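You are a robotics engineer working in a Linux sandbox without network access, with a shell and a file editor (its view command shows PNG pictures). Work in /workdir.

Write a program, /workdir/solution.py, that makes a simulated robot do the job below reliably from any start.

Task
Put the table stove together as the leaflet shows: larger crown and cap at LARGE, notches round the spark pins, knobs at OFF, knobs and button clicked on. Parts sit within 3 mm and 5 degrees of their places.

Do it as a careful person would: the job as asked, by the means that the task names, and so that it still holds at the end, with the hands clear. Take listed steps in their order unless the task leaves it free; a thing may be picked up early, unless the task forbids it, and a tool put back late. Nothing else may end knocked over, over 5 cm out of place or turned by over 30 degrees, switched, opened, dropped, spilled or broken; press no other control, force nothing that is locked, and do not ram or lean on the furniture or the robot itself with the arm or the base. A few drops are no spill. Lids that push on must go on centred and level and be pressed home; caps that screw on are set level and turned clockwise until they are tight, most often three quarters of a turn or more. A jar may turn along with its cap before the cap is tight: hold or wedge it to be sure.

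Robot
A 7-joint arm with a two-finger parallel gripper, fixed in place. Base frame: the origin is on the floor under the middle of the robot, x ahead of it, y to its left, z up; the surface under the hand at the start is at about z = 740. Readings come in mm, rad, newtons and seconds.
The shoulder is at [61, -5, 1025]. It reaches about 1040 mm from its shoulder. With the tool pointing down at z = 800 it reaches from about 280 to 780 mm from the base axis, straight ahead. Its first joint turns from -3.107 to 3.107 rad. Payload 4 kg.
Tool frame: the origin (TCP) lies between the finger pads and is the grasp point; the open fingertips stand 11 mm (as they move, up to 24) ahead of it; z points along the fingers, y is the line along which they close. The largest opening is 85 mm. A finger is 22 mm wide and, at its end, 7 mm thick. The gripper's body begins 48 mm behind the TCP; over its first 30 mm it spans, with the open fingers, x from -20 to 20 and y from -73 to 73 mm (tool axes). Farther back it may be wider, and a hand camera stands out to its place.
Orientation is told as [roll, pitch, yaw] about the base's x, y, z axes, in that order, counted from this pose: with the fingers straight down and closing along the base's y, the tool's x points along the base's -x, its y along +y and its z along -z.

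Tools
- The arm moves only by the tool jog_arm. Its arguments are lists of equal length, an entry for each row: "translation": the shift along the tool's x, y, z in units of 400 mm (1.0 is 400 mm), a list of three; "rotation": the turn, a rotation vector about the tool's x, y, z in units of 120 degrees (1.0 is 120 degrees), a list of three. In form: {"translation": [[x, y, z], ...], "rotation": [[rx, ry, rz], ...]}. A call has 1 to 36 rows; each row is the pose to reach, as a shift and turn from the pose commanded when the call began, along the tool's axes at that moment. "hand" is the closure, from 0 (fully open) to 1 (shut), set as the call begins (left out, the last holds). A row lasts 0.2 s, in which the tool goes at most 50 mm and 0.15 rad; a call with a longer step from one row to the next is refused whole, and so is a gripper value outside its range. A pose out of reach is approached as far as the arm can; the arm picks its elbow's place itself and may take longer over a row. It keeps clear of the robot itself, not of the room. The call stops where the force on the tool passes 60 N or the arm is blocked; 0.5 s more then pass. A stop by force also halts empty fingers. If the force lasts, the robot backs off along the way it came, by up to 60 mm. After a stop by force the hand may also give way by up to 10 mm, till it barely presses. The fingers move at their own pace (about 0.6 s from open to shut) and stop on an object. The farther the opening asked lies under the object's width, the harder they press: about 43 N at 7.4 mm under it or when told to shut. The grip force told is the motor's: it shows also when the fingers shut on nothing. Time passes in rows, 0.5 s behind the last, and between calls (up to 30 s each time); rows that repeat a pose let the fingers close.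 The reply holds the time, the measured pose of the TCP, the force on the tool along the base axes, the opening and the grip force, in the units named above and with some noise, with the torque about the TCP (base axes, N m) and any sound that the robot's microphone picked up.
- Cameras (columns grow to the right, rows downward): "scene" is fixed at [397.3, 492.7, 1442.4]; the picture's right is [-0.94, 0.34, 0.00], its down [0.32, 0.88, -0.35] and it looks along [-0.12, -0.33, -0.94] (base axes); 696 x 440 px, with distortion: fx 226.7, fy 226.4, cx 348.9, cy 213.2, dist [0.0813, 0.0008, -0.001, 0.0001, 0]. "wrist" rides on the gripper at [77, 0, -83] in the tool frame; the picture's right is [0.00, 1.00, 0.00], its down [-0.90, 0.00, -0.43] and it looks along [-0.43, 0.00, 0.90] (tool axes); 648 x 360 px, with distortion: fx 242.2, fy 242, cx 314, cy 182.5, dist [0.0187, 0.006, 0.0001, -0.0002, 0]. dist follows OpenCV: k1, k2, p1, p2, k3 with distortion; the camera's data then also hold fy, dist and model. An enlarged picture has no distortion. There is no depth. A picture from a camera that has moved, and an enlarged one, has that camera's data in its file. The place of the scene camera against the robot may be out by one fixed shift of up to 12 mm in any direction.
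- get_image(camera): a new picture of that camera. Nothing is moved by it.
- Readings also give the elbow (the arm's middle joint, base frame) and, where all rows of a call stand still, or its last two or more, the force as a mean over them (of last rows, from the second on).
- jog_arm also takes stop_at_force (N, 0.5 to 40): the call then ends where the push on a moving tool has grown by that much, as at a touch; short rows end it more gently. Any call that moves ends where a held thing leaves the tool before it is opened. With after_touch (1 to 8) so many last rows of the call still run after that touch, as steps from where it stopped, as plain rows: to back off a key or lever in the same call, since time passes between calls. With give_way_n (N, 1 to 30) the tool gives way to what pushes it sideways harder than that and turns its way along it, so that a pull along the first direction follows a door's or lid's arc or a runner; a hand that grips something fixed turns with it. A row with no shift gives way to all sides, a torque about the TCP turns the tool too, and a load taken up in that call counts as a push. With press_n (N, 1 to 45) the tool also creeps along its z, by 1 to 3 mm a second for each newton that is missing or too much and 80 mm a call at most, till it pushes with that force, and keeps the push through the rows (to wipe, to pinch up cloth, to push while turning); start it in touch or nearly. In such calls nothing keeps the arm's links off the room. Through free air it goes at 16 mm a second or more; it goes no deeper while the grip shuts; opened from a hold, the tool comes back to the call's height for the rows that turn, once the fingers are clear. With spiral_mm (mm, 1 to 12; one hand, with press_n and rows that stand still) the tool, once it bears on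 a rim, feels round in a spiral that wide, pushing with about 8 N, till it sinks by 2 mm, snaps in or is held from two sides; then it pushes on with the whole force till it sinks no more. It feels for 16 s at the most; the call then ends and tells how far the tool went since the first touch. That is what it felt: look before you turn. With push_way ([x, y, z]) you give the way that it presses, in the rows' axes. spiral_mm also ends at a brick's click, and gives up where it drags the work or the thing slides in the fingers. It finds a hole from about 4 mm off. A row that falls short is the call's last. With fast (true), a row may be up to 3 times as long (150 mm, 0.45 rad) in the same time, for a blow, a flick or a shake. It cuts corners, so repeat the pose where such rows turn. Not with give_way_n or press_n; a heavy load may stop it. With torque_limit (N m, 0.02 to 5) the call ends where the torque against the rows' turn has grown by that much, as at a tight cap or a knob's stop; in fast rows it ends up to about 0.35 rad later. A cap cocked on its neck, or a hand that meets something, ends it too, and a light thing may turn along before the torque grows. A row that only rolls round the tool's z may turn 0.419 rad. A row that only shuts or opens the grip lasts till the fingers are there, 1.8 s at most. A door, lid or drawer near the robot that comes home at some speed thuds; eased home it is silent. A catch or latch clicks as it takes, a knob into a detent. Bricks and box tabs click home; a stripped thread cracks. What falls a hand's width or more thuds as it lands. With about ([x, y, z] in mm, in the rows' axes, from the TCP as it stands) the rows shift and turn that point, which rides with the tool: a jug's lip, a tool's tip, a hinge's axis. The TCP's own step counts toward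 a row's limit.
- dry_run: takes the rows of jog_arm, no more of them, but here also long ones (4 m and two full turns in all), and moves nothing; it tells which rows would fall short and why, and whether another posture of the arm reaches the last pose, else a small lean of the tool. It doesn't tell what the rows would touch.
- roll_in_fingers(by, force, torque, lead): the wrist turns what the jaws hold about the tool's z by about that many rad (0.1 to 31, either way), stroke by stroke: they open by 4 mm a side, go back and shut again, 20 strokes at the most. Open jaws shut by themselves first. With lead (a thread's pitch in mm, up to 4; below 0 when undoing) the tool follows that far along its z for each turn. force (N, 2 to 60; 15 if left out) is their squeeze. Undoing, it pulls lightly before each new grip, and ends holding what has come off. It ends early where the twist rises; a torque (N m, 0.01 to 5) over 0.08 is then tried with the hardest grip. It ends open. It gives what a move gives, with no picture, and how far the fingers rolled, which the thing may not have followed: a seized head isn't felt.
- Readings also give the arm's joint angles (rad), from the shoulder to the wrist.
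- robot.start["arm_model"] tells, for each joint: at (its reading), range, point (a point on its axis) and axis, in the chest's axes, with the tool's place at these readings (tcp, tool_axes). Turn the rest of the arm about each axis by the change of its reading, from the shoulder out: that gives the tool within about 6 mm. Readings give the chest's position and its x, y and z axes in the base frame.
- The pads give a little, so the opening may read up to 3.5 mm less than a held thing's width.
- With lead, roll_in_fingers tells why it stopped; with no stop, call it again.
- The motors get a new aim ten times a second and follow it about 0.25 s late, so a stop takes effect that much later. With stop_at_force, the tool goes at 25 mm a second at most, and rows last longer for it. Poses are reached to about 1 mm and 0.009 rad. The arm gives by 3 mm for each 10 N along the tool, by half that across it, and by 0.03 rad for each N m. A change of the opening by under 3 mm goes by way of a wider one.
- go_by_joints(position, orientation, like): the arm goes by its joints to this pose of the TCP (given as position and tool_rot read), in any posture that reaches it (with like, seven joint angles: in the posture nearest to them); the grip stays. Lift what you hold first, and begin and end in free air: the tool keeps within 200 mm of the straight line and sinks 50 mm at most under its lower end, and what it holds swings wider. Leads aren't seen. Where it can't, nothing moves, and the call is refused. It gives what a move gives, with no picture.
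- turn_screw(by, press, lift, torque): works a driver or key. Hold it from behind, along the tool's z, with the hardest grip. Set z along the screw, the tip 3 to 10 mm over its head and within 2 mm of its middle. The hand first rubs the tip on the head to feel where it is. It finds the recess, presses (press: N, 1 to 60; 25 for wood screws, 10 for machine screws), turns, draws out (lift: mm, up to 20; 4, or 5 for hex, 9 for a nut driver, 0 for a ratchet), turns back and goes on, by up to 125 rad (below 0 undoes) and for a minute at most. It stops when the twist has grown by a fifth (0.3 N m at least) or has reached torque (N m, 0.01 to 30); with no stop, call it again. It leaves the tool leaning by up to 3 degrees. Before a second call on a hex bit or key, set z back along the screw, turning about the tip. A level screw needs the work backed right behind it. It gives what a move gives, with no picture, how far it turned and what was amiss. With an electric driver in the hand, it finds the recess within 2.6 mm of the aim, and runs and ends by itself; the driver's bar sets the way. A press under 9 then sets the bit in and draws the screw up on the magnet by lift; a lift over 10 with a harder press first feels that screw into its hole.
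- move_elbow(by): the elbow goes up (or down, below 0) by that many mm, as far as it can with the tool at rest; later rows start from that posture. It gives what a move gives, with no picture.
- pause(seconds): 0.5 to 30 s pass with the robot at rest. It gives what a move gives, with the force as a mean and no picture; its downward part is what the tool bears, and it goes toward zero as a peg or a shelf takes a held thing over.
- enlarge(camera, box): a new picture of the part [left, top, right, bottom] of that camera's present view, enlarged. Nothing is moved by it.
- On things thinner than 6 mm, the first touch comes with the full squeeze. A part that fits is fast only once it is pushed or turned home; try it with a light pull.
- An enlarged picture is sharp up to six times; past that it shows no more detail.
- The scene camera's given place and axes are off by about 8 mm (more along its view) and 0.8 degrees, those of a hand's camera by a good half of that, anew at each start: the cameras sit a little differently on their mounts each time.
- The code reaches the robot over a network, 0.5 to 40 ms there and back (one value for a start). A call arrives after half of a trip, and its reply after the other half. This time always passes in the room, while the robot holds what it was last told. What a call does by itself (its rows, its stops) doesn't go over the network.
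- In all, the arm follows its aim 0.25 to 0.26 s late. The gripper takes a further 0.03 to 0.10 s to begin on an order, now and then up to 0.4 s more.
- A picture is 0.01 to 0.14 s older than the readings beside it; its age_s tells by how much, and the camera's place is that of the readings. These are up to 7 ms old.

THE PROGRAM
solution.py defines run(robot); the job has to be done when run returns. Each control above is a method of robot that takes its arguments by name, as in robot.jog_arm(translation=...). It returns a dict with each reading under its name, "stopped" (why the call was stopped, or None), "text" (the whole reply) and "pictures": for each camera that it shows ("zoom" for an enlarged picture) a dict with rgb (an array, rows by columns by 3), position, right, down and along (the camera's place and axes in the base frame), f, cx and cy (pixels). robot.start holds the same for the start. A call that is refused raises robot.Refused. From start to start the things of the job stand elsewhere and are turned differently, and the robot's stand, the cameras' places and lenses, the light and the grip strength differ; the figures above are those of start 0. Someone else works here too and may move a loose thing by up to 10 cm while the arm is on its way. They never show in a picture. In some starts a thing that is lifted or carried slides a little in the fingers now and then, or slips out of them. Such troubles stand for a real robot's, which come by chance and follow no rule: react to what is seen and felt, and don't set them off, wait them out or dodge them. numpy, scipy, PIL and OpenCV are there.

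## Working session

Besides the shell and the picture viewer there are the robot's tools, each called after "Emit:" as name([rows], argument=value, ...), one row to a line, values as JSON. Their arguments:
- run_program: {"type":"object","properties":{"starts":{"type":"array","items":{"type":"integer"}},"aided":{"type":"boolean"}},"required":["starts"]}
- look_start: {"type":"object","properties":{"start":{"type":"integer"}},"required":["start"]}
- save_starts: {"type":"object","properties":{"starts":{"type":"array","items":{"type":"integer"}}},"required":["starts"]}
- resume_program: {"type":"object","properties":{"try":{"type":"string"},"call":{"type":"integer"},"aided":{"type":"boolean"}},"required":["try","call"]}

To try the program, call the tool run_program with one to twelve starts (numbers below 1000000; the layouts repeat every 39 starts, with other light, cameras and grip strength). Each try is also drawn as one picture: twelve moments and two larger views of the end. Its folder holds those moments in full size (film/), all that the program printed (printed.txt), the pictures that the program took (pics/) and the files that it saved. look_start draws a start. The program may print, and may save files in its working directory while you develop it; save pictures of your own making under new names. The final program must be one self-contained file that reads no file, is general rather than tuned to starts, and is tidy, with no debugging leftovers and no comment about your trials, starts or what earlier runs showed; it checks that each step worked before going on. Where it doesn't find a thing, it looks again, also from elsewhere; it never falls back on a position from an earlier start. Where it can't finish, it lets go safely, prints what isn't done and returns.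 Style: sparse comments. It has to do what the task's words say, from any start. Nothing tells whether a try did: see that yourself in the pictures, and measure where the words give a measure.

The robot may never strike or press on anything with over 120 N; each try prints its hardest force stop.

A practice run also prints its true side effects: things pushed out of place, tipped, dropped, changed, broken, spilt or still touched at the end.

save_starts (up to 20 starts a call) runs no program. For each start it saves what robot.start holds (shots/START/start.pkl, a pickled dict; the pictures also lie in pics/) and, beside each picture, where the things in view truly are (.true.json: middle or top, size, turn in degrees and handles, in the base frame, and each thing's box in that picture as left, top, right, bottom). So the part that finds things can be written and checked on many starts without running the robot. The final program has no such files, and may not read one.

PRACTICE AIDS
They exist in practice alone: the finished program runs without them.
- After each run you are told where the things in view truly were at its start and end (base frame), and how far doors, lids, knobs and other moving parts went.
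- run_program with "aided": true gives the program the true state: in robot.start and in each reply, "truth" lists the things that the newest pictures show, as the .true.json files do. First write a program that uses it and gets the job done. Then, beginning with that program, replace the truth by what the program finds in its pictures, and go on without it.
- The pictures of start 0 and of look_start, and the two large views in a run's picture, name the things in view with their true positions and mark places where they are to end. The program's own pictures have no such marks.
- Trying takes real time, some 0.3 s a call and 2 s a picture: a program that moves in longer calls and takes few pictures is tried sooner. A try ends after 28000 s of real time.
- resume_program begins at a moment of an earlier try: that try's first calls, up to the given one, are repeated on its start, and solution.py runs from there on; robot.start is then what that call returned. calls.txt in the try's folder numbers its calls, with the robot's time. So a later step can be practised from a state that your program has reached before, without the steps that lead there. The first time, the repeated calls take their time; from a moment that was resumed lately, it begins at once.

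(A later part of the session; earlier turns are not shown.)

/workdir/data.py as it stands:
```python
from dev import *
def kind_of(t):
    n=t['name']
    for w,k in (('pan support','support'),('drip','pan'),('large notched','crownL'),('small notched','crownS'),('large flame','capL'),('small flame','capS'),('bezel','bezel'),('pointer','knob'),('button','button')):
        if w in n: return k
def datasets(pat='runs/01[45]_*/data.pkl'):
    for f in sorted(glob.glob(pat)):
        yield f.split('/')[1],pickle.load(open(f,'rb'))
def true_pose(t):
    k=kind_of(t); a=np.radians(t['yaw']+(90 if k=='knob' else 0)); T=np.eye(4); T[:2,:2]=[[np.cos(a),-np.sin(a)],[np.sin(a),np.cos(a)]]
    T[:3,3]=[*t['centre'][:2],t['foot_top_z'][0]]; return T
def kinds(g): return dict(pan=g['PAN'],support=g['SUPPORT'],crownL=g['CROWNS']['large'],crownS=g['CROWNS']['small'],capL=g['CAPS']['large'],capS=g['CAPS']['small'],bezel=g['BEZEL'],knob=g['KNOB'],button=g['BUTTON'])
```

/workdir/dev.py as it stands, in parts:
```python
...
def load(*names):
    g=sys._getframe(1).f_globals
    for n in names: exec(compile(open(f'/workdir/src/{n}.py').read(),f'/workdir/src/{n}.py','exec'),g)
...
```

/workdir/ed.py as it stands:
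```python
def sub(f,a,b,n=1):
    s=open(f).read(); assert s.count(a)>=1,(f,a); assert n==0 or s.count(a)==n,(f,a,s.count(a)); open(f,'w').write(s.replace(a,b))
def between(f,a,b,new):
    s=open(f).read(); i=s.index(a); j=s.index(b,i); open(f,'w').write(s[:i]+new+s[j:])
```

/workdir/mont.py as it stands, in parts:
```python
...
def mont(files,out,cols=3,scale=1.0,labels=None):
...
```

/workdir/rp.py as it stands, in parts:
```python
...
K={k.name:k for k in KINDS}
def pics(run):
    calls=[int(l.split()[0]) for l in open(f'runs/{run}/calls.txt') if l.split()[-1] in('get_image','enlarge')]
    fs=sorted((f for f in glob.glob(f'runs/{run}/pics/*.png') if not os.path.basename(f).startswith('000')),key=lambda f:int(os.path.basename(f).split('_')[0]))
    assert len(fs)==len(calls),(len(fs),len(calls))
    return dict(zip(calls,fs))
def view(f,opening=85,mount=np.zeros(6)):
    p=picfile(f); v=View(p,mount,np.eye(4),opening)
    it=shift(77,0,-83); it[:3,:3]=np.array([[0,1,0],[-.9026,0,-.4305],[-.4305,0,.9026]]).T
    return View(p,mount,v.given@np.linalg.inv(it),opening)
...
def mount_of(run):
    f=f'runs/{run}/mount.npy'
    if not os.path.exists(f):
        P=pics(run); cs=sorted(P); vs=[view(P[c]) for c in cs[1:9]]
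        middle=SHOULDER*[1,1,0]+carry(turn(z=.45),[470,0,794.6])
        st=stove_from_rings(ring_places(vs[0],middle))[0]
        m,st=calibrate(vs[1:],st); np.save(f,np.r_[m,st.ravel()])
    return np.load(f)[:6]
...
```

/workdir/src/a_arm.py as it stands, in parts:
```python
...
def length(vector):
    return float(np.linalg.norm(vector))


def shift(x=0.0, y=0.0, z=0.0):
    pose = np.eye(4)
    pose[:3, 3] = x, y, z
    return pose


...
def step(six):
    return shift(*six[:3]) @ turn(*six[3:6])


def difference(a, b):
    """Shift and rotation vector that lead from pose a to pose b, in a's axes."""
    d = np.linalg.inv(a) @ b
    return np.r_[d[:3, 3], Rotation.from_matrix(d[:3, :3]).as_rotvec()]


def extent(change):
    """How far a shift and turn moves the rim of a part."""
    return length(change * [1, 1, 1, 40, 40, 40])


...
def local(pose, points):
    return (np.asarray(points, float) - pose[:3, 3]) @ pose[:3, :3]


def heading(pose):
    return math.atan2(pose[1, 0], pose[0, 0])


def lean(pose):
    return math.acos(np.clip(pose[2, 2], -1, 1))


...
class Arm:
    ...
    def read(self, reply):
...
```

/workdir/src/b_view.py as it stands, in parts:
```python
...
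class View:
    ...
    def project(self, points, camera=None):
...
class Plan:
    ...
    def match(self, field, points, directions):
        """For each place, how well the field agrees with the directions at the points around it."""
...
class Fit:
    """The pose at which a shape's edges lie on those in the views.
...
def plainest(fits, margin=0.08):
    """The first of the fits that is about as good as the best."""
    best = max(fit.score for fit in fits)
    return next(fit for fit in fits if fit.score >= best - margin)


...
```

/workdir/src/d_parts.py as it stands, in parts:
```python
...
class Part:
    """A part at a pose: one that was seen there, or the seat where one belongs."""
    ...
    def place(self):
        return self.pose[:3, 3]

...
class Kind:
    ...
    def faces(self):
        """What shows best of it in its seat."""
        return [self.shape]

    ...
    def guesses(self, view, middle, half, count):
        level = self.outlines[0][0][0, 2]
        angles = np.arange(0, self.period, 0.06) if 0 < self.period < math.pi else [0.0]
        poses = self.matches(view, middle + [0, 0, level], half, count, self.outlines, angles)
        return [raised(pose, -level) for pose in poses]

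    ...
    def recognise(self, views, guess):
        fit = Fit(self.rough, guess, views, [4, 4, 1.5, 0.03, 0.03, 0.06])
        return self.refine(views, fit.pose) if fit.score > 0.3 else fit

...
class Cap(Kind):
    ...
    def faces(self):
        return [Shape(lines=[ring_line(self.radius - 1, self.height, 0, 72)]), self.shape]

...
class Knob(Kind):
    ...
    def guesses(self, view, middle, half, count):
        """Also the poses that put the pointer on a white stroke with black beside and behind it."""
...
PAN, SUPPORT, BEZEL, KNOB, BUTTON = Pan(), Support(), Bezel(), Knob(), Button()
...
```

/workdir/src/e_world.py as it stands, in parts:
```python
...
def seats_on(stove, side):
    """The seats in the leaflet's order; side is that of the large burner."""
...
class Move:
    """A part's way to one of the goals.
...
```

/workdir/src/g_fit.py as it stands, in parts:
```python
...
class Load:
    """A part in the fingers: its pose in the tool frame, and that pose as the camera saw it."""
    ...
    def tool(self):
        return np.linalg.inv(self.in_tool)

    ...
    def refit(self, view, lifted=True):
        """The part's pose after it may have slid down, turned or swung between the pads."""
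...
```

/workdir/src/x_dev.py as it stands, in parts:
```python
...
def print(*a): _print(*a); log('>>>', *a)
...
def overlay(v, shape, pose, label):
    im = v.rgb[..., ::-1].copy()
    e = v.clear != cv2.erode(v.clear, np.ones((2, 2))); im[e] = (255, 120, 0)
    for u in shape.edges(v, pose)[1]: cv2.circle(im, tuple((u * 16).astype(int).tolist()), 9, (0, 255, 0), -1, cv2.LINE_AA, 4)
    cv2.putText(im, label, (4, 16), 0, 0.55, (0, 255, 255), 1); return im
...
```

View /workdir/v/a.png

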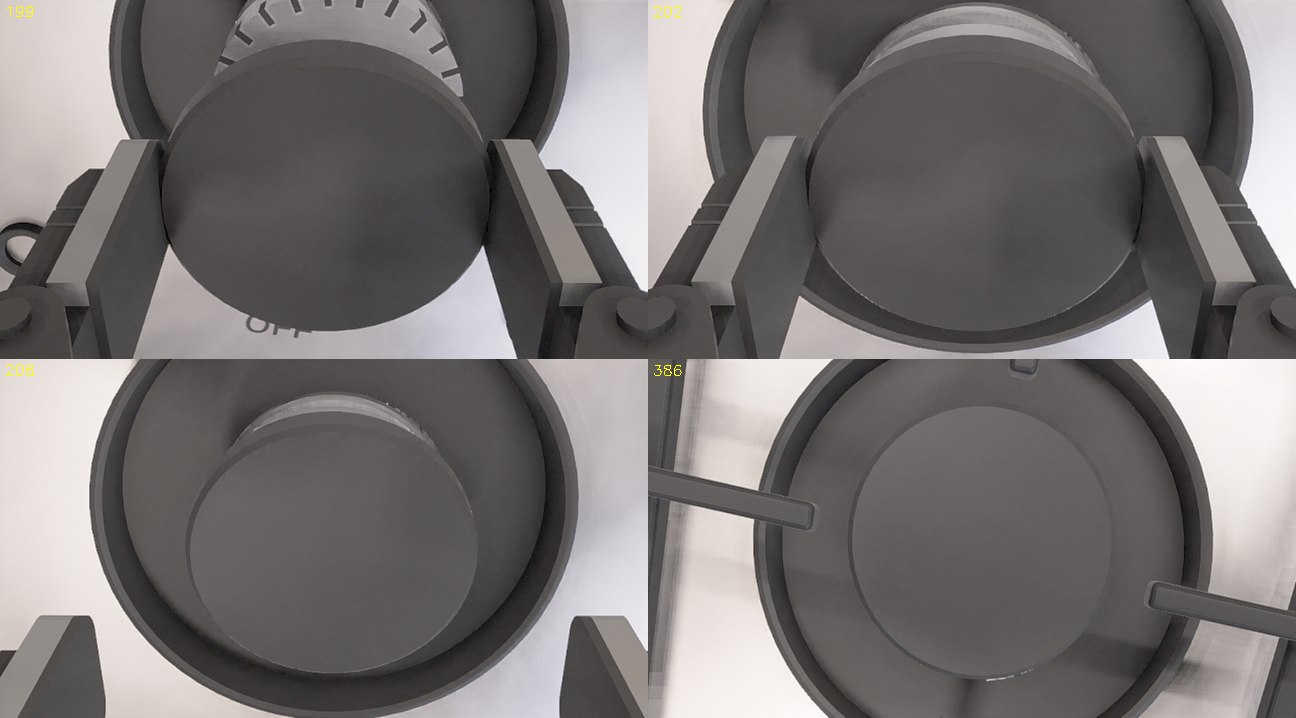

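```bash
cd /workdir; cat > t55.py <<'E'
from rp import *
import rp
run='036_start151'; m=mount_of(run); st=np.load(f'runs/{run}/mount.npy')[6:].reshape(4,4); P=pics(run)
print('mount',m,'stove',st[:3,3],math.degrees(heading(st)))
def six(d): return np.r_[d[:3], np.degrees(d[3:6])].round(1)
cap=K['large cap']; seat=[s for s in seats_on(st,-1) if s.kind is cap][0]; print('seat',seat.place)
for c in (162,166,169,172,177): v=view(P[c],59.3,m); print(c,P[c][-12:],'tool',v.tool[:3,3],'axis',v.tool[:3,2], 'eye',v.eye)
v=view(P[162],71.5,m)
g=cap.guesses(v,np.r_[v.tool[:2,3],743.7],60,1)[0]; f=Fit(cap.shape,g,[v],[3,3,.2,0,0,0],3); print('lying',f.pose[:3,3],f.score)
v=view(P[166],59.3,m); it=np.linalg.inv(v.tool)@f.pose
f2=Fit(cap.shape,v.tool@it,[v],[2,2,.3,.01,.01,0],3); it=np.linalg.inv(v.tool)@f2.pose; print('gripped',it[:3,3],f2.score,f2.swell)
for c in (169,172):
    v=view(P[c],59.3,m)
    for sl in ([3,3,3,.01,.01,0],[3,3,3,.08,.08,0],[1,1,1,.01,.01,0]):
        f=Fit(cap.shape,v.tool@it,[v],sl,3,f2.swell); print(c,round(f.score,2),'in tool',six(difference(it,np.linalg.inv(v.tool)@f.pose)),'rel seat',local(seat.pose,f.pose[:3,3]),'lean',round(math.degrees(lean(f.pose)),1))
    print(' unchanged',local(seat.pose,(v.tool@it)[:3,3]))
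for c in (177,344):
    v=view(P[c],71.5,m)
    for face in cap.faces():
        f=Fit(face,seat.pose,[v],[1.5,1.5,0,0,0,0],3); print(c,'level',round(f.score,2),six(f.change),round(f.swell,2))
        f=Fit(face,seat.pose,[v],[2,2,3,.1,.1,0],4); print(c,'free ',round(f.score,2),six(f.change),round(f.swell,2))
E
python3 t55.py
```

```text
mount [ 0.54  2.28 -0.02  0.01  0.   -0.  ] stove [460.85 -19.62 794.77] -90.01795295957294
seat [480.89  90.38 818.77]
162 191_zoom.png tool [558.3  301.02 817.05] axis [ 0.02 -0.01 -1.  ] eye [582.59 372.2  900.82]
166 195_zoom.png tool [558.97 302.95 767.45] axis [ 0. -0. -1.] eye [584.71 373.29 851.5 ]
169 199_zoom.png tool [482.11  92.76 874.62] axis [ 0.01  0.01 -1.  ] eye [554.87 104.89 959.67]
172 202_zoom.png tool [484.2   90.98 846.04] axis [ 0.04  0.01 -1.  ] eye [554.64 103.09 933.01]
177 208_zoom.png tool [484.92  90.34 889.14] axis [ 0.04  0.01 -1.  ] eye [555.24 102.49 976.21]
lying [557.41 302.53 743.7 ] 0.8184100075362233
gripped [-0.2   0.15 23.25] 0.6909502910929058 0.6115379928687421
169 0.78 in tool [-0.5 -1.3 -1.   1.  -0.6 -0. ] rel seat [-2.23 -0.08 31.63] lean 0.1
169 0.79 in tool [-0.5 -1.2 -0.8  1.1 -0.8 -0. ] rel seat [-2.26  0.05 31.8 ] lean 0.3
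169 0.79 in tool [-0.5 -1.3 -0.9  1.  -0.6 -0. ] rel seat [-2.24 -0.04 31.69] lean 0.2
 unchanged [-2.42  1.35 32.59]
172 0.59 in tool [-0.8 -2.  -2.2  0.2 -0.3  0. ] rel seat [-0.34  1.97  1.84] lean 0.8
172 0.59 in tool [-0.8 -1.9 -2.1  0.3 -0.4  0. ] rel seat [-0.35  2.03  1.91] lean 0.9
172 0.58 in tool [-0.7 -1.8 -2.   0.4 -0.4  0. ] rel seat [-0.36  2.12  2.03] lean 1.1
 unchanged [-0.64  4.06  4.03]
177 level 0.3 [ 0.4  1.3  0.  -0.  -0.  -0. ] 0.0
177 free  0.74 [-0.4  5.2  5.5 -0.2 -1.1 -0. ] 0.0
177 level 0.34 [-0.5  0.7  0.   0.   0.  -0. ] 0.07
177 free  0.38 [-1.   0.9  2.4 -3.1  5.2 -0. ] 0.07
344 level 0.6 [-0.3  2.2  0.   0.  -0.  -0. ] 0.0
344 free  0.73 [-0.5  1.   4.8 -6.9  6.  -0. ] 0.0
344 level 0.5 [-0.2  2.4  0.  -0.  -0.   0. ] 1.26
344 free  0.52 [ 0.1  2.   2.7 -3.7 -2.2  0. ] 0.08
```

```bash
cd /workdir; cat > t56.py <<'E'
from rp import *
load('f_job','g_fit')
import types
run='036_start151'; m=mount_of(run); st=np.load(f'runs/{run}/mount.npy')[6:].reshape(4,4); P=pics(run)
def six(d): return np.r_[d[:3], np.degrees(d[3:6])].round(1)
cap=K['large cap']; seat=[s for s in seats_on(st,-1) if s.kind is cap][0]
v0=view(P[159],71.5,m); g=shift(557.4,302.5,743.7); f=cap.recognise([v0],g); part=Part(cap,f.pose,f.score,[v0]); print('sight',f.pose[:3,3],f.score,lean(f.pose))
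v=view(P[162],71.5,m)
free=Fit(cap.shape,part.pose,[v0,v],[2,2,4,.05,.05,0],2.5); print('free',free.pose[:3,3],free.score,math.degrees(lean(free.pose)))
a=Fit(cap.shape,free.pose,[v],[1,1,0,0,0,0],1.5); b=Fit(cap.shape,shift(*free.pose[:2,3],st[2,3]-54.6+3.7),[v],[2,2,.2,0,0,0],2)
for f in (a,b): print(f.pose[:3,3],f.score,f.swell)
part.pose=plainest([b,a],.15).pose
v=view(P[166],59.3,m)
mv=Move(part,[]); mv.hold=cap.holds[0]; mv.source=v.tool; mv.target=v.tool
L=Load(mv,np.linalg.inv(v.tool)@part.pose); print('as lying',L.in_tool[:3,3])
fit=L.fit(v,L.in_tool,[0.5,2,.3,cap.sway,.005,0],3); L.in_tool=L.seen=fit.in_tool; L.swell=fit.swell; print('picked',L.in_tool[:3,3],fit.score,fit.swell)
ims=[overlay(v,[(cap.shape,fit.pose)],mask=False)]
L.seen=L.refit(v,False).in_tool; print('seen',L.seen[:3,3])
old=L.fit
def show(view,guess,slack,search):
    f=old(view,guess,slack,search); print('   ',slack,round(f.score,2),round(f.sight,2),six(f.change),f.in_tool[:3,3]); return f
L.fit=show
for c in (169,172):
    v=view(P[c],59.3,m); fit=L.refit(v); ims.append(overlay(v,[(cap.shape,fit.pose)],mask=False))
    change=min((difference(b,fit.in_tool) for b in (L.seen,L.in_tool)),key=extent); print(c,six(change))
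    if fit.score>.35 and extent(change)>1: L.in_tool,L.seen=L.in_tool@step(change),fit.in_tool
    print('  in tool',L.in_tool[:3,3],'rel seat',local(seat.pose,(v.tool@L.in_tool)[:3,3]))
mont([((i/255.)**.6*255).astype(np.uint8) for i in ims],'v/a.png',2)
E
python3 t56.py
```

```text
sight [557.7  301.91 743.62] 1.0 0.008097845972004754
free [557.48 302.23 744.84] 0.8851590106007068 4.647603535070034
[557.48 302.23 744.84] 0.7667844522968198 -0.44975956127469197
[557.43 302.59 743.84] 0.8209102556318728 -0.041298197831088464
as lying [-0.87 -1.39 23.61]
picked [-1.04  0.02 23.46] 0.6732928741844932 0.18884225416550063
seen [-0.03  0.07 23.04]
    [3, 0.3, 3, 0.01, 0, 0.0] 0.76 0.78 [-2.1 -0.  -2.   0.2 -0.  -0. ] [-2.24  0.12 24.96]
    [3, 0.3, 3, 0.01, 0.08, 0.0] 0.8 0.77 [-1.4 -0.  -0.8  0.1 -1.5  0. ] [-1.33  0.08 23.77]
    [1, 0.3, 1, 0.01, 0, 0.0] 0.76 0.78 [-2.1 -0.  -2.   0.2 -0.  -0. ] [-2.22  0.12 24.93]
169 [-0.3 -1.2 -1.5 -1.5  0.9 -0. ]
  in tool [-2.24  0.12 24.96] rel seat [-2.1  -0.64 30.86]
    [3, 0.3, 3, 0.01, 0, 0.0] 0.58 0.79 [-0.2  0.  -0.4 -0.1 -0.   0. ] [-2.42  0.08 25.32]
    [3, 0.3, 3, 0.01, 0.08, 0.0] 0.5 0.76 [ 0.3 -0.1  3.4  0.2  5.7  0. ] [-2.25  0.18 21.48]
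    [1, 0.3, 1, 0.01, 0, 0.0] 0.58 0.79 [-0.2  0.  -0.4 -0.  -0.   0. ] [-2.41  0.08 25.31]
172 [-0.1 -0.1 -0.4 -0.  -0.1 -0. ]
  in tool [-2.24  0.12 24.96] rel seat [-0.32  2.11  2.24]
```

```bash
cd /workdir; cat > t57.py <<'E'
import glob,re,numpy as np,collections
np.set_printoptions(precision=1,suppress=True,linewidth=170)
H=collections.defaultdict(list); S=collections.defaultdict(list)
for f in sorted(glob.glob('runs/0[23]*/log.txt')):
    if int(f[5:8])<26: continue
    last=[]
    for l in open(f):
        m=re.match(r'(home|slide|down) ([a-z ]+?) (True |False )?\[(.*?)\]',l)
        if not m: continue
        v=np.array(m[4].split(),float); k=m[2].split()[-1]
        last.append((m[1],v))
        if m[1]=='home':
            H[k].append(v[2])
            if k=='cap' and any((w=='slide' and abs(x).max()>0) or (w=='down' and x[2]>1.5) for w,x in last): print(f[5:18],*[f'{w}{x}' for w,x in last])
            if k in('pan','support') and v[2]>1.3: print('   ',k,f[5:18],*[f'{w}{x}' for w,x in last])
            last=[]
for k,v in H.items(): print(k,len(v),np.percentile(v,[0,5,25,50,75,95,100]))
E
python3 t57.py | cut -c1-260
```

```text
026_start67/l slide[-0.5 -0.8 -0.7  1.1 -0.  -0. ] down[-0.3 -0.3  0.1 -0.1 -0.1  0. ] home[-0.3 -0.3  0.1 -0.1 -0.1  0. ]
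026_start67/l slide[-0.1  0.8 -0.3 -0.7 -1.   0. ] down[ 0.3 -1.   0.6 -0.  -0.  -0. ] home[ 0.3 -1.   0.6 -0.  -0.  -0. ]
    pan 026_start69/l slide[ 0.1 -0.2 -0.8 -0.8 -0.9  0. ] down[ 0.5 -0.4  1.5 -0.1  0.2 -0.1] home[ 0.5 -0.4  1.5 -0.1  0.2 -0.1]
026_start70/l slide[-0.8  0.3 -0.8  0.   0.   0. ] down[ 0.8 -0.3  0.1  0.   0.1 -0. ] home[ 0.8 -0.3  0.1  0.   0.1 -0. ]
026_start72/l slide[ 0.6 -1.  -0.9  0.6  0.   0. ] down[ 0.6 -0.4 -0.1  0.2 -0.1  0.3] home[ 0.6 -0.4 -0.1  0.2 -0.1  0.3]
026_start72/l slide[-0.8  0.  -0.7 -0.8  0.   0. ] down[ 0.6 -0.4  0.1 -0.1 -0.1  0.2] home[ 0.6 -0.4  0.1 -0.1 -0.1  0.2]
    pan 026_start73/l slide[ 0. -0. -0.  0. -0.  0.] down[0.2 0.6 1.5 0.2 0.  0.1] slide[ 0. -0. -0.  0. -0.  0.] home[0.2 0.6 1.8 0.4 0.2 0.3]
026_start73/l slide[-0.1  0.5 -0.1 -1.7  0.   0. ] down[ 0.4  1.2  0.8 -0.  -0.   0.1] home[ 0.4  1.2  0.8 -0.  -0.   0.1]
026_start75/l slide[ 0.1 -0.8 -0.5  1.   0.   0. ] down[ 1.   0.2  0.7  0.2 -0.1 -0.1] home[ 1.   0.2  0.7  0.2 -0.1 -0.1]
    pan 026_start76/l slide[ 0.8 -0.4 -6.  -2.9 -3.9  0. ] down[ 0.4  0.1  1.8  0.1 -0.1  0.1] slide[-0.  0.  0. -0. -0. -0.] home[ 0.4  0.3  1.7  0.1 -0.2  0. ]
026_start77/l slide[-0.1  0.7 -0.4 -1.2 -0.  -0. ] down[-0.1 -0.1  0.8 -0.   0.   0.1] home[-0.1 -0.1  0.8 -0.   0.   0.1]
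026_start79/l slide[-0.8 -0.9 -0.9  0.5 -0.   0. ] down[ 0.7  0.1  0.   0.3 -0.   0. ] home[ 0.7  0.1  0.   0.3 -0.   0. ]
026_start79/l slide[-0.   0.8 -0.5 -0.9 -0.   0. ] down[-0.3  0.2  0.3  0.  -0.1 -0.1] home[-0.3  0.2  0.3  0.  -0.1 -0.1]
027_start80/l slide[-0.4 -0.8 -0.6  0.6 -0.  -0. ] down[0.6 0.1 0.3 0.  0.3 0.2] home[0.6 0.1 0.3 0.  0.3 0.2]
    pan 027_start81/l slide[-0.  0. -0. -0.  0.  0.] down[0.5 0.5 1.4 0.2 0.  0. ] home[0.5 0.5 1.4 0.2 0.  0. ]
    pan 027_start81/l slide[ 0.2  0.  -0.7 -0.6 -1.3  0. ] down[ 0.2 -0.4  1.4 -0.2  0.2 -0.1] home[ 0.2 -0.4  1.4 -0.2  0.2 -0.1]
027_start85/l slide[-0.8 -1.1 -1.   1.  -0.  -0. ] down[ 0.9 -0.1 -0.1  0.   0.   0.1] home[ 0.9 -0.1 -0.1  0.   0.   0.1]
027_start85/l slide[-0.8  0.9 -1.  -0.4 -0.   0. ] down[ 1.3 -0.9 -0.  -0.2 -0.2 -0.3] home[ 1.3 -0.9 -0.  -0.2 -0.2 -0.3]
027_start86/l slide[-0.7  0.9 -0.9 -0.7  0.   0. ] down[ 0.5  0.6 -0.2 -0.1 -0.4  0.1] home[ 0.5  0.6 -0.2 -0.1 -0.4  0.1]
    pan 028_start102/ slide[-0.  0.  0. -0.  0.  0.] down[1.4 0.7 1.4 0.1 0.1 0.1] home[1.4 0.7 1.4 0.1 0.1 0.1]
    pan 028_start103/ slide[-0.3 -0.4  0.2  0.1 -1.4 -0. ] down[-0.4 -0.8  2.2  0.2 -0.   0.1] slide[ 0.  0.  0. -0.  0. -0.] home[ 1.2 -0.6  3.  -0.1  1.   1.4]
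028_start103/ slide[-0.6  1.1 -0.9 -0.5 -0.   0. ] down[ 0.2  0.5  0.2 -0.  -0.1 -0. ] home[ 0.2  0.5  0.2 -0.  -0.1 -0. ]
028_start104/ slide[ 2.1 -1.3 -0.1  1.   1.1  0. ] down[ 2.1 -0.2  0.2  0.1  0.2 -0.1] home[ 2.1 -0.2  0.2  0.1  0.2 -0.1]
028_start105/ slide[-0.9  0.1 -0.9 -0.2  0.   0. ] down[ 0.4  0.3  0.2 -0.  -0.1  0.1] home[ 0.4  0.3  0.2 -0.  -0.1  0.1]
028_start106/ slide[ 0.9  1.1 -0.5  0.1 -0.  -0. ] down[ 0.8 -0.1  0.7 -0.1 -0.3 -0.1] home[ 0.8 -0.1  0.7 -0.1 -0.3 -0.1]
028_start107/ slide[-1.3 -0.  -1.1 -0.2  0.   0. ] down[ 0.4  0.1 -0.   0.  -0.2 -0.2] home[ 0.4  0.1 -0.   0.  -0.2 -0.2]
028_start111/ slide[ 0.6 -0.9 -0.9  0.4  0.   0. ] down[-0.5 -0.5  0.1 -0.2 -0.1 -0.1] home[-0.5 -0.5  0.1 -0.2 -0.1 -0.1]
029_start112/ slide[-0.1 -0.7 -0.1  1.6 -0.  -0. ] down[-1.4  0.3  0.7  0.2 -0.1 -0.2] home[-1.4  0.3  0.7  0.2 -0.1 -0.2]
029_start112/ slide[-0.5  0.8 -0.7 -0.8  0.   0. ] down[ 1.4  0.7  0.3 -0.1 -0.2  0.1] home[ 1.4  0.7  0.3 -0.1 -0.2  0.1]
    pan 029_start113/ slide[ 0.  0.  0. -0.  0.  0.] down[ 0.9  0.4  2.2 -0.1  0.2 -0.2] slide[-0.7 -0.3  0.8 -1.3  1.5 -0. ] home[ 0.7 -0.2  1.7 -1.5  1.3 -0.2]
    pan 029_start114/ slide[ 0.3  0.1 -0.7  0.5 -1.3  0. ] down[-0.2  0.6  1.7  0.1  0.2 -0. ] slide[-0.  0.  0.  0.  0. -0.] home[ 0.2  0.7  1.7  0.3  0.2 -0. ]
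029_start115/ slide[-0.5  1.  -0.9 -0.6 -0.   0. ] down[ 0.3  0.4  0.3  0.2 -0.2  0.2] home[ 0.3  0.4  0.3  0.2 -0.2  0.2]
029_start118/ slide[-0.3 -1.  -0.5  1.6  0.   0. ] down[ 0.6  1.2  0.7 -0.   0.   0.2] home[ 0.6  1.2  0.7 -0.   0.   0.2]
029_start118/ slide[-0.1  1.1 -0.6 -1.8 -0.   0. ] down[ 0.5  0.4  0.6 -0.2 -0.   0. ] home[ 0.5  0.4  0.6 -0.2 -0.   0. ]
029_start119/ slide[-0.3  0.9 -0.8 -0.8 -0.   0. ] down[ 0.   0.4  0.3 -0.1  0.  -0.2] home[ 0.   0.4  0.3 -0.1  0.  -0.2]
029_start120/ slide[-0.8  0.9 -1.  -0.4 -0.  -0. ] down[ 0.3  0.4 -0.3  0.2  0.3 -0.1] home[ 0.3  0.4 -0.3  0.2  0.3 -0.1]
029_start121/ slide[-0.3 -0.9 -0.5  1.5  0.   0. ] down[ 0.8  0.5  0.5 -0.2 -0.1 -0.3] home[ 0.8  0.5  0.5 -0.2 -0.1 -0.3]
029_start122/ slide[-0.6 -0.5 -0.7  0.  -0.   0. ] down[ 0.4 -0.3  0.6 -0.3 -0.3  0.2] home[ 0.4 -0.3  0.6 -0.3 -0.3  0.2]
    pan 029_start123/ slide[ 0.6 -0.1 -0.3 -0.7 -2.7  0. ] down[-0.6  0.3  1.6  0.   0.1  0.1] slide[0. 0. 0. 0. 0. 0.] home[-0.2  0.5  1.5 -0.   0.1  0.1]
    pan 030_start124/ slide[-0.1  0.2 -0.5  1.3 -0.   0. ] down[-0.7  0.5  1.7  0.   0.2 -0. ] slide[ 0. -0.  0. -0. -0. -0.] home[-0.6  0.6  1.7  0.1  0.1 -0. ]
    pan 030_start124/ slide[-0. -0.  0. -0.  0. -0.] down[-0.   0.1  4.4 -0.  -0.1  0.2] slide[-0. -0.  0. -0.  0. -0.] home[ 2.   0.6  2.3 -2.1  0.5 -0.9]
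030_start124/ slide[-0.  0.  0. -0. -0. -0.] down[-3.1 -1.3 -0.1 -0.  -0.1 -0.2] slide[ 0.  0.  0.  0.  0. -0.] down[-1.1  1.9  0.9 -0.5 -0.6  0.3] slide[-0.1  2.9  0.4 -0.   0.5  0. ] down[-0.1  1.9  1.4 -0.1 -0.1  0.1] slide[-0.  0.  0.  0. -0. -0.] down[ 0.
    pan 030_start125/ slide[ 0.  0.  0. -0. -0. -0.] down[ 0.  -0.7  1.4 -0.3  0.  -0.1] home[ 0.  -0.7  1.4 -0.3  0.  -0.1]
    pan 031_start115/ slide[0. 0. 0. 0. 0. 0.] down[ 0.1 -0.3  1.4  0.1  0.1  0.1] home[ 0.1 -0.3  1.4  0.1  0.1  0.1]
    pan 031_start115/ slide[ 0.1  0.3 -0.7  1.2 -0.4  0. ] down[-0.4  0.   1.4 -0.1 -0.   0.2] home[-0.4  0.   1.4 -0.1 -0.   0.2]
031_start120/ slide[-0.1 -1.2 -0.9  0.8 -1.4  0. ] down[ 0.2  0.2  0.2 -0.   0.1 -0. ] home[ 0.2  0.2  0.2 -0.   0.1 -0. ]
031_start120/ slide[-0.9  1.  -1.3 -0.1  0.1  0. ] down[-0.8 -0.2 -0.1  0.1  0.1 -0. ] home[-0.8 -0.2 -0.1  0.1  0.1 -0. ]
    pan 033_start127/ slide[ 0.  0.  0.  0. -0.  0.] down[-0.1 -1.3  1.7  0.5  0.  -0.2] slide[ 0.2  0.5  2.   2.4  0.3 -0. ] home[ 0.8  1.5  1.9  2.5 -0.7 -0.6]
033_start127/ slide[ 0. -0.  0. -0. -0.  0.] down[ 0.6 -2.7  0.8 -0.1 -0.  -0.1] slide[-0.4  0.5  0.9 -0.   0.2  0. ] down[ 0.6 -0.3 -0.2  0.1  0.3  0. ] slide[-0. -0.  0. -0. -0. -0.] down[ 0.3 -0.3  0.6  0.2  0.1  0. ] home[ 0.3 -0.3  0.6  0.2  0.1  0. ]
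033_start127/ slide[ 0.  0. -0. -0.  0. -0.] down[-2.1  3.4  0.8  0.2  0.1 -0. ] slide[-1.6 -1.1  0.4 -0.1 -0.1 -0. ] down[-0.  -1.7  0.6 -0.2 -0.1  0.3] slide[ 0.  0.  0.  0. -0. -0.] down[ 1.3  2.   0.8 -0.1 -0.   0.2] home[ 1.3  2.   0.8 -0.1 -0.   0.2]
033_start128/ slide[ 0. -0.  0.  0. -0. -0.] down[ 0.9 -2.2  0.6 -0.1 -0.   0.1] slide[-1.  -1.5  0.9 -1.4  0.1  0. ] down[-0.7  3.   0.5  0.1  0.3  0.1] slide[ 0.  0.  0. -0. -0. -0.] down[-0.1 -0.7  0.3 -0.  -0.2 -0.1] slide[-1.4 -0.2 -1.7 -0.6  1.6  0. ] do
    pan 033_start129/ slide[ 0.1 -0.1 -0.8 -0.8 -0.7 -0. ] down[-0.1 -0.7  1.4  0.1 -0.1 -0.1] home[-0.1 -0.7  1.4  0.1 -0.1 -0.1]
    pan 033_start129/ slide[ 0. -0.  0. -0.  0.  0.] down[ 0.  -2.   5.3 -0.3 -0.1 -0.1] slide[ 0. -0.  0. -0.  0.  0.] home[ 0.1  0.7  1.6 -1.3  0.1 -0.8]
033_start129/ slide[-0.  -8.4 -0.   4.1 -0.4 -0. ] down[ 1.3 -1.3  1.7  0.   0.1  0.2] slide[-0.9  0.2 -0.3  0.6 -0.5  0. ] down[ 4.2 -3.3 -1.1  0.   0.5  0.2] slide[ 0.  0. -0.  0.  0.  0.] down[-0.9  0.4  0.1 -0.4 -0.1 -0.2] slide[ 0. -0.  0. -0. -0. -0.] do
034_start126/ slide[-1.   0.   0.2 -0.1  0.  -0. ] down[ 2.8 -0.3  0.5  0.1 -0.3 -0. ] slide[-0.3 -1.8 -0.6 -0.8  0.2 -0. ] down[-0.7 -3.2  1.3  0.1  0.1 -0.1] slide[-0.  0.  0.  0.  0.  0.] down[-0.1  1.1  0.  -0.2 -0.2  0. ] slide[ 0.  0.  0. -0.  0. -0.] do
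    pan 034_start127/ slide[-0.  0.  0.  0. -0.  0.] down[ 0.5 -1.6  1.4  0.4  0.1 -0.1] home[ 0.5 -1.6  1.4  0.4  0.1 -0.1]
034_start128/ slide[ 0.  0.  0.  0. -0.  0.] down[-0.7  7.9  1.1 -0.8  0.3  0.2] slide[-0.9 -2.4  0.2 -0.1 -0.2  0. ] down[ 0.1  0.  -0.7 -0.2  0.1 -0.1] slide[ 0.4 -0.  -1.4  0.4  0.1 -0. ] down[-1.  -0.1  0.2 -0.1 -0.1 -0.1] home[-1.  -0.1  0.2 -0.1 -0.1 -0.
034_start128/ slide[-1.9 -1.5 -0.9  1.6 -0.4  0. ] down[-0.   2.8  0.4 -0.   0.1  0. ] slide[ 0. -0.  0.  0.  0.  0.] down[ 0.2  0.5  0.2 -0.4  0.1  0.1] slide[0. 0. 0. 0. 0. 0.] down[-0.4  0.1  0.4 -0.1 -0.1 -0.1] home[-0.4  0.1  0.4 -0.1 -0.1 -0.1]
    pan 034_start129/ slide[-0.  0.  0.  0. -0. -0.] down[ 0.9 -1.3  4.3 -0.1 -0.1  0.1] slide[ 0.2  0.   0.8 -0.6 -0.5  0. ] home[ 0.4  0.6  2.7 -2.1 -0.4 -0.6]
034_start129/ slide[ 0.5  1.2 -0.7 -1.9 -0.4 -0. ] down[-0.6 -2.2  0.  -0.   0.1  0.1] slide[-0.  0.  0.  0.  0. -0.] down[-1.  -0.6  1.2  0.  -0.  -0. ] home[-1.  -0.6  1.2  0.  -0.  -0. ]
034_start129/ slide[-0.  0. -0. -0.  0.  0.] down[-1.9  2.1 -0.2 -0.1 -0.2  0.1] slide[-0.3  0.5 -0.8 -0.5 -0.4  0. ] down[-1.2 -0.6  0.3  0.3 -0.1  0.1] slide[-0.  0.  0. -0. -0.  0.] down[-1.6 -1.3  0.6 -0.1 -0.  -0. ] home[-1.6 -1.3  0.6 -0.1 -0.  -0. ]
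    pan 035_start130/ slide[ 0.2  0.4 -1.   1.4 -0.5  0. ] down[ 0.4 -0.6  1.6 -0.2 -0.1 -0.2] slide[-0. -0.  0.  0. -0. -0.] home[ 0.5 -0.9  1.6 -0.3 -0.1 -0.3]
035_start130/ slide[-0.6  0.7 -0.8  0.1 -0.1  0. ] down[-0.1 -1.   0.2  0.  -0.2 -0.1] home[-0.1 -1.   0.2  0.  -0.2 -0.1]
035_start131/ slide[ 0.1 -0.9 -0.6  0.3  0.7  0. ] down[ 0.1  1.   0.3 -0.  -0.2  0. ] home[ 0.1  1.   0.3 -0.  -0.2  0. ]
    pan 035_start132/ slide[-0.1  0.2 -0.8  1.3  0.5  0. ] down[ 0.3 -0.5  1.6 -0.1 -0.1 -0.1] slide[ 0.  0.  0. -0. -0. -0.] home[ 0.2 -0.5  1.6 -0.  -0.4 -0.1]
    pan 035_start133/ slide[-0. -0.  0. -0. -0.  0.] down[ 0.3  1.2  4.4 -0.2 -0.  -0.1] slide[-0. -0.  0. -0. -0.  0.] home[ 1.7 -0.2  2.3  1.6  1.2  0.7]
035_start134/ slide[-0.7  0.6 -0.8  0.6 -0.7  0. ] down[ 0.3  0.5  0.4  0.1 -0.2  0.2] home[ 0.3  0.5  0.4  0.1 -0.2  0.2]
035_start136/ slide[-0.8  1.  -1.3  0.1 -0.2 -0. ] down[-0.2  0.6 -0.4 -0.1 -0.1  0.2] home[-0.2  0.6 -0.4 -0.1 -0.1  0.2]
035_start140/ slide[-0.5  0.9 -1.   0.2 -0.3 -0. ] down[ 0.4 -0.6 -0.   0.1  0.  -0. ] home[ 0.4 -0.6 -0.   0.1  0.  -0. ]
pan 135 [-1.3  0.1  0.7  0.9  1.2  1.7  3. ]
crown 131 [-0.6 -0.4 -0.2 -0.1  0.   0.3  6.7]
cap 122 [-0.8 -0.1  0.3  0.6  0.7  1.1  1.5]
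support 129 [-1.4 -1.1 -0.5 -0.2  0.3  0.8  1.1]
bezel 131 [-1.4 -1.1 -0.8 -0.3  0.2  1.4  2.9]
knob 126 [-0.8 -0.2  0.2  0.5  0.6  0.9 12.8]
button 81 [-4.4 -1.3 -0.2  0.1  7.4  8.   8.2]
```

```bash
cd /workdir; cat > t58.py <<'E'
from rp import *
import collections
R=collections.defaultdict(list)
for run in sorted(os.path.basename(d) for d in glob.glob('runs/02[89]_*')+glob.glob('runs/035_*')):
    try: m=mount_of(run); P=pics(run)
    except Exception as e: print(run,'skip',type(e).__name__); continue
    st=np.load(f'runs/{run}/mount.npy')[6:].reshape(4,4); op=85; done=set(); lines=open(f'runs/{run}/log.txt').read().split('\n'); last=None
    for l in lines:
        j=re.match(r"\s+(\d+) jog .*\] \[.*\] \[.*\] (\S+) \S+",l)
        if j: op=float(j[2]); last=int(j[1])
        s=re.match(r'seated (.*)',l)
        if s and last+1 in P and last not in done:
            done.add(last); v=view(P[last+1],op,m); k=K[s[1]]
            mid=v.size/2
            seat=min((q for side in(-1,1) for q in seats_on(st,side) if q.kind is k),key=lambda q:length(v.project(q.middle)-mid))
            top=v.eye[2]-seat.place[2]>185 and k is not SUPPORT or v.eye[2]-seat.place[2]>290
            fs=[Fit(face,seat.pose,[v],[1.5,1.5,3,.04,.04,.05*bool(k.period)],3) for face in k.faces()]
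            f=max(fs,key=lambda f:f.score)
            R[k.name.split()[-1],bool(top)].append([f.score,*f.change[:3],math.degrees(lean(f.pose))])
for k,v in R.items():
    v=np.array(v); print(k,len(v),'score',np.percentile(v[:,0],[0,10,50]),'dz',np.percentile(v[:,3],[0,5,50,95,100]),'lean',np.percentile(v[:,4],[50,95,100]),'xy',np.percentile(np.hypot(v[:,1],v[:,2]),[50,100]))
E
time python3 t58.py
```

```text
Traceback (most recent call last):
  File "/workdir/t58.py", line 10, in <module>
    if j: op=float(j[2]); last=int(j[1])
             ~~~~~^^^^^^
ValueError: could not convert string to float: 'stopped'

real	0m1.161s
user	0m1.113s
sys	0m0.105s
```

```bash
cd /workdir; python3 - <<'E'
from ed import *
sub('t58.py',r'''r"\s+(\d+) jog .*\] \[.*\] \[.*\] (\S+) \S+"''',r'''r"\s+(\d+) jog \{.*?\} \[.*?\] \[.*?\] \[.*?\] (\S+) \S+"''')
E
time python3 t58.py
```

```text
('pan', False) 72 score [0.49 0.67 0.77] dz [-0.14  0.24  0.81  1.29  1.58] lean [0.12 2.43 3.48] xy [0.84 1.83]
('crown', False) 71 score [0.92 0.93 0.96] dz [-0.73 -0.39 -0.03  0.25  0.51] lean [0.06 0.17 0.31] xy [0.57 1.32]
('cap', False) 72 score [0.55 0.67 0.74] dz [-1.36 -0.43  2.64  5.02  5.91] lean [3.18 7.29 8.75] xy [1.8  4.25]
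('support', False) 72 score [0.74 0.8  0.84] dz [-0.18 -0.1   0.23  0.54  0.77] lean [0.07 0.13 0.19] xy [0.7  1.69]
('bezel', False) 72 score [0.7  0.78 0.86] dz [-0.59 -0.32  1.11  1.85  2.01] lean [0.65 1.69 2.22] xy [0.86 1.82]
('knob', False) 69 score [1. 1. 1.] dz [-0.68 -0.16  0.42  1.1   1.74] lean [0.55 1.   1.33] xy [0.2  0.54]
('button', False) 35 score [0.9  0.94 0.98] dz [-1.3  -1.04 -0.41  0.01  0.38] lean [0.4  0.94 1.04] xy [0.38 0.85]
('cap', True) 68 score [0.6  0.64 0.93] dz [-1.39 -1.29 -0.71  4.44  6.57] lean [0.55 3.89 6.31] xy [1.  2.1]
('support', True) 68 score [0.76 0.78 0.84] dz [-0.61 -0.21  0.09  0.4   0.45] lean [0.06 0.16 0.18] xy [0.7  1.62]
('knob', True) 68 score [1. 1. 1.] dz [-1.59 -0.91 -0.3   0.61  1.01] lean [0.23 0.5  0.62] xy [0.17 0.47]
('button', True) 33 score [0.9  0.95 0.98] dz [-1.79 -1.32 -0.27  0.59  0.87] lean [0.28 2.19 2.81] xy [0.25 0.7 ]
('crown', True) 1 score [0.97 0.97 0.97] dz [-0. -0. -0. -0. -0.] lean [0.13 0.13 0.13] xy [0.37 0.37]
real	0m39.841s
user	0m37.908s
sys	0m1.899s
```

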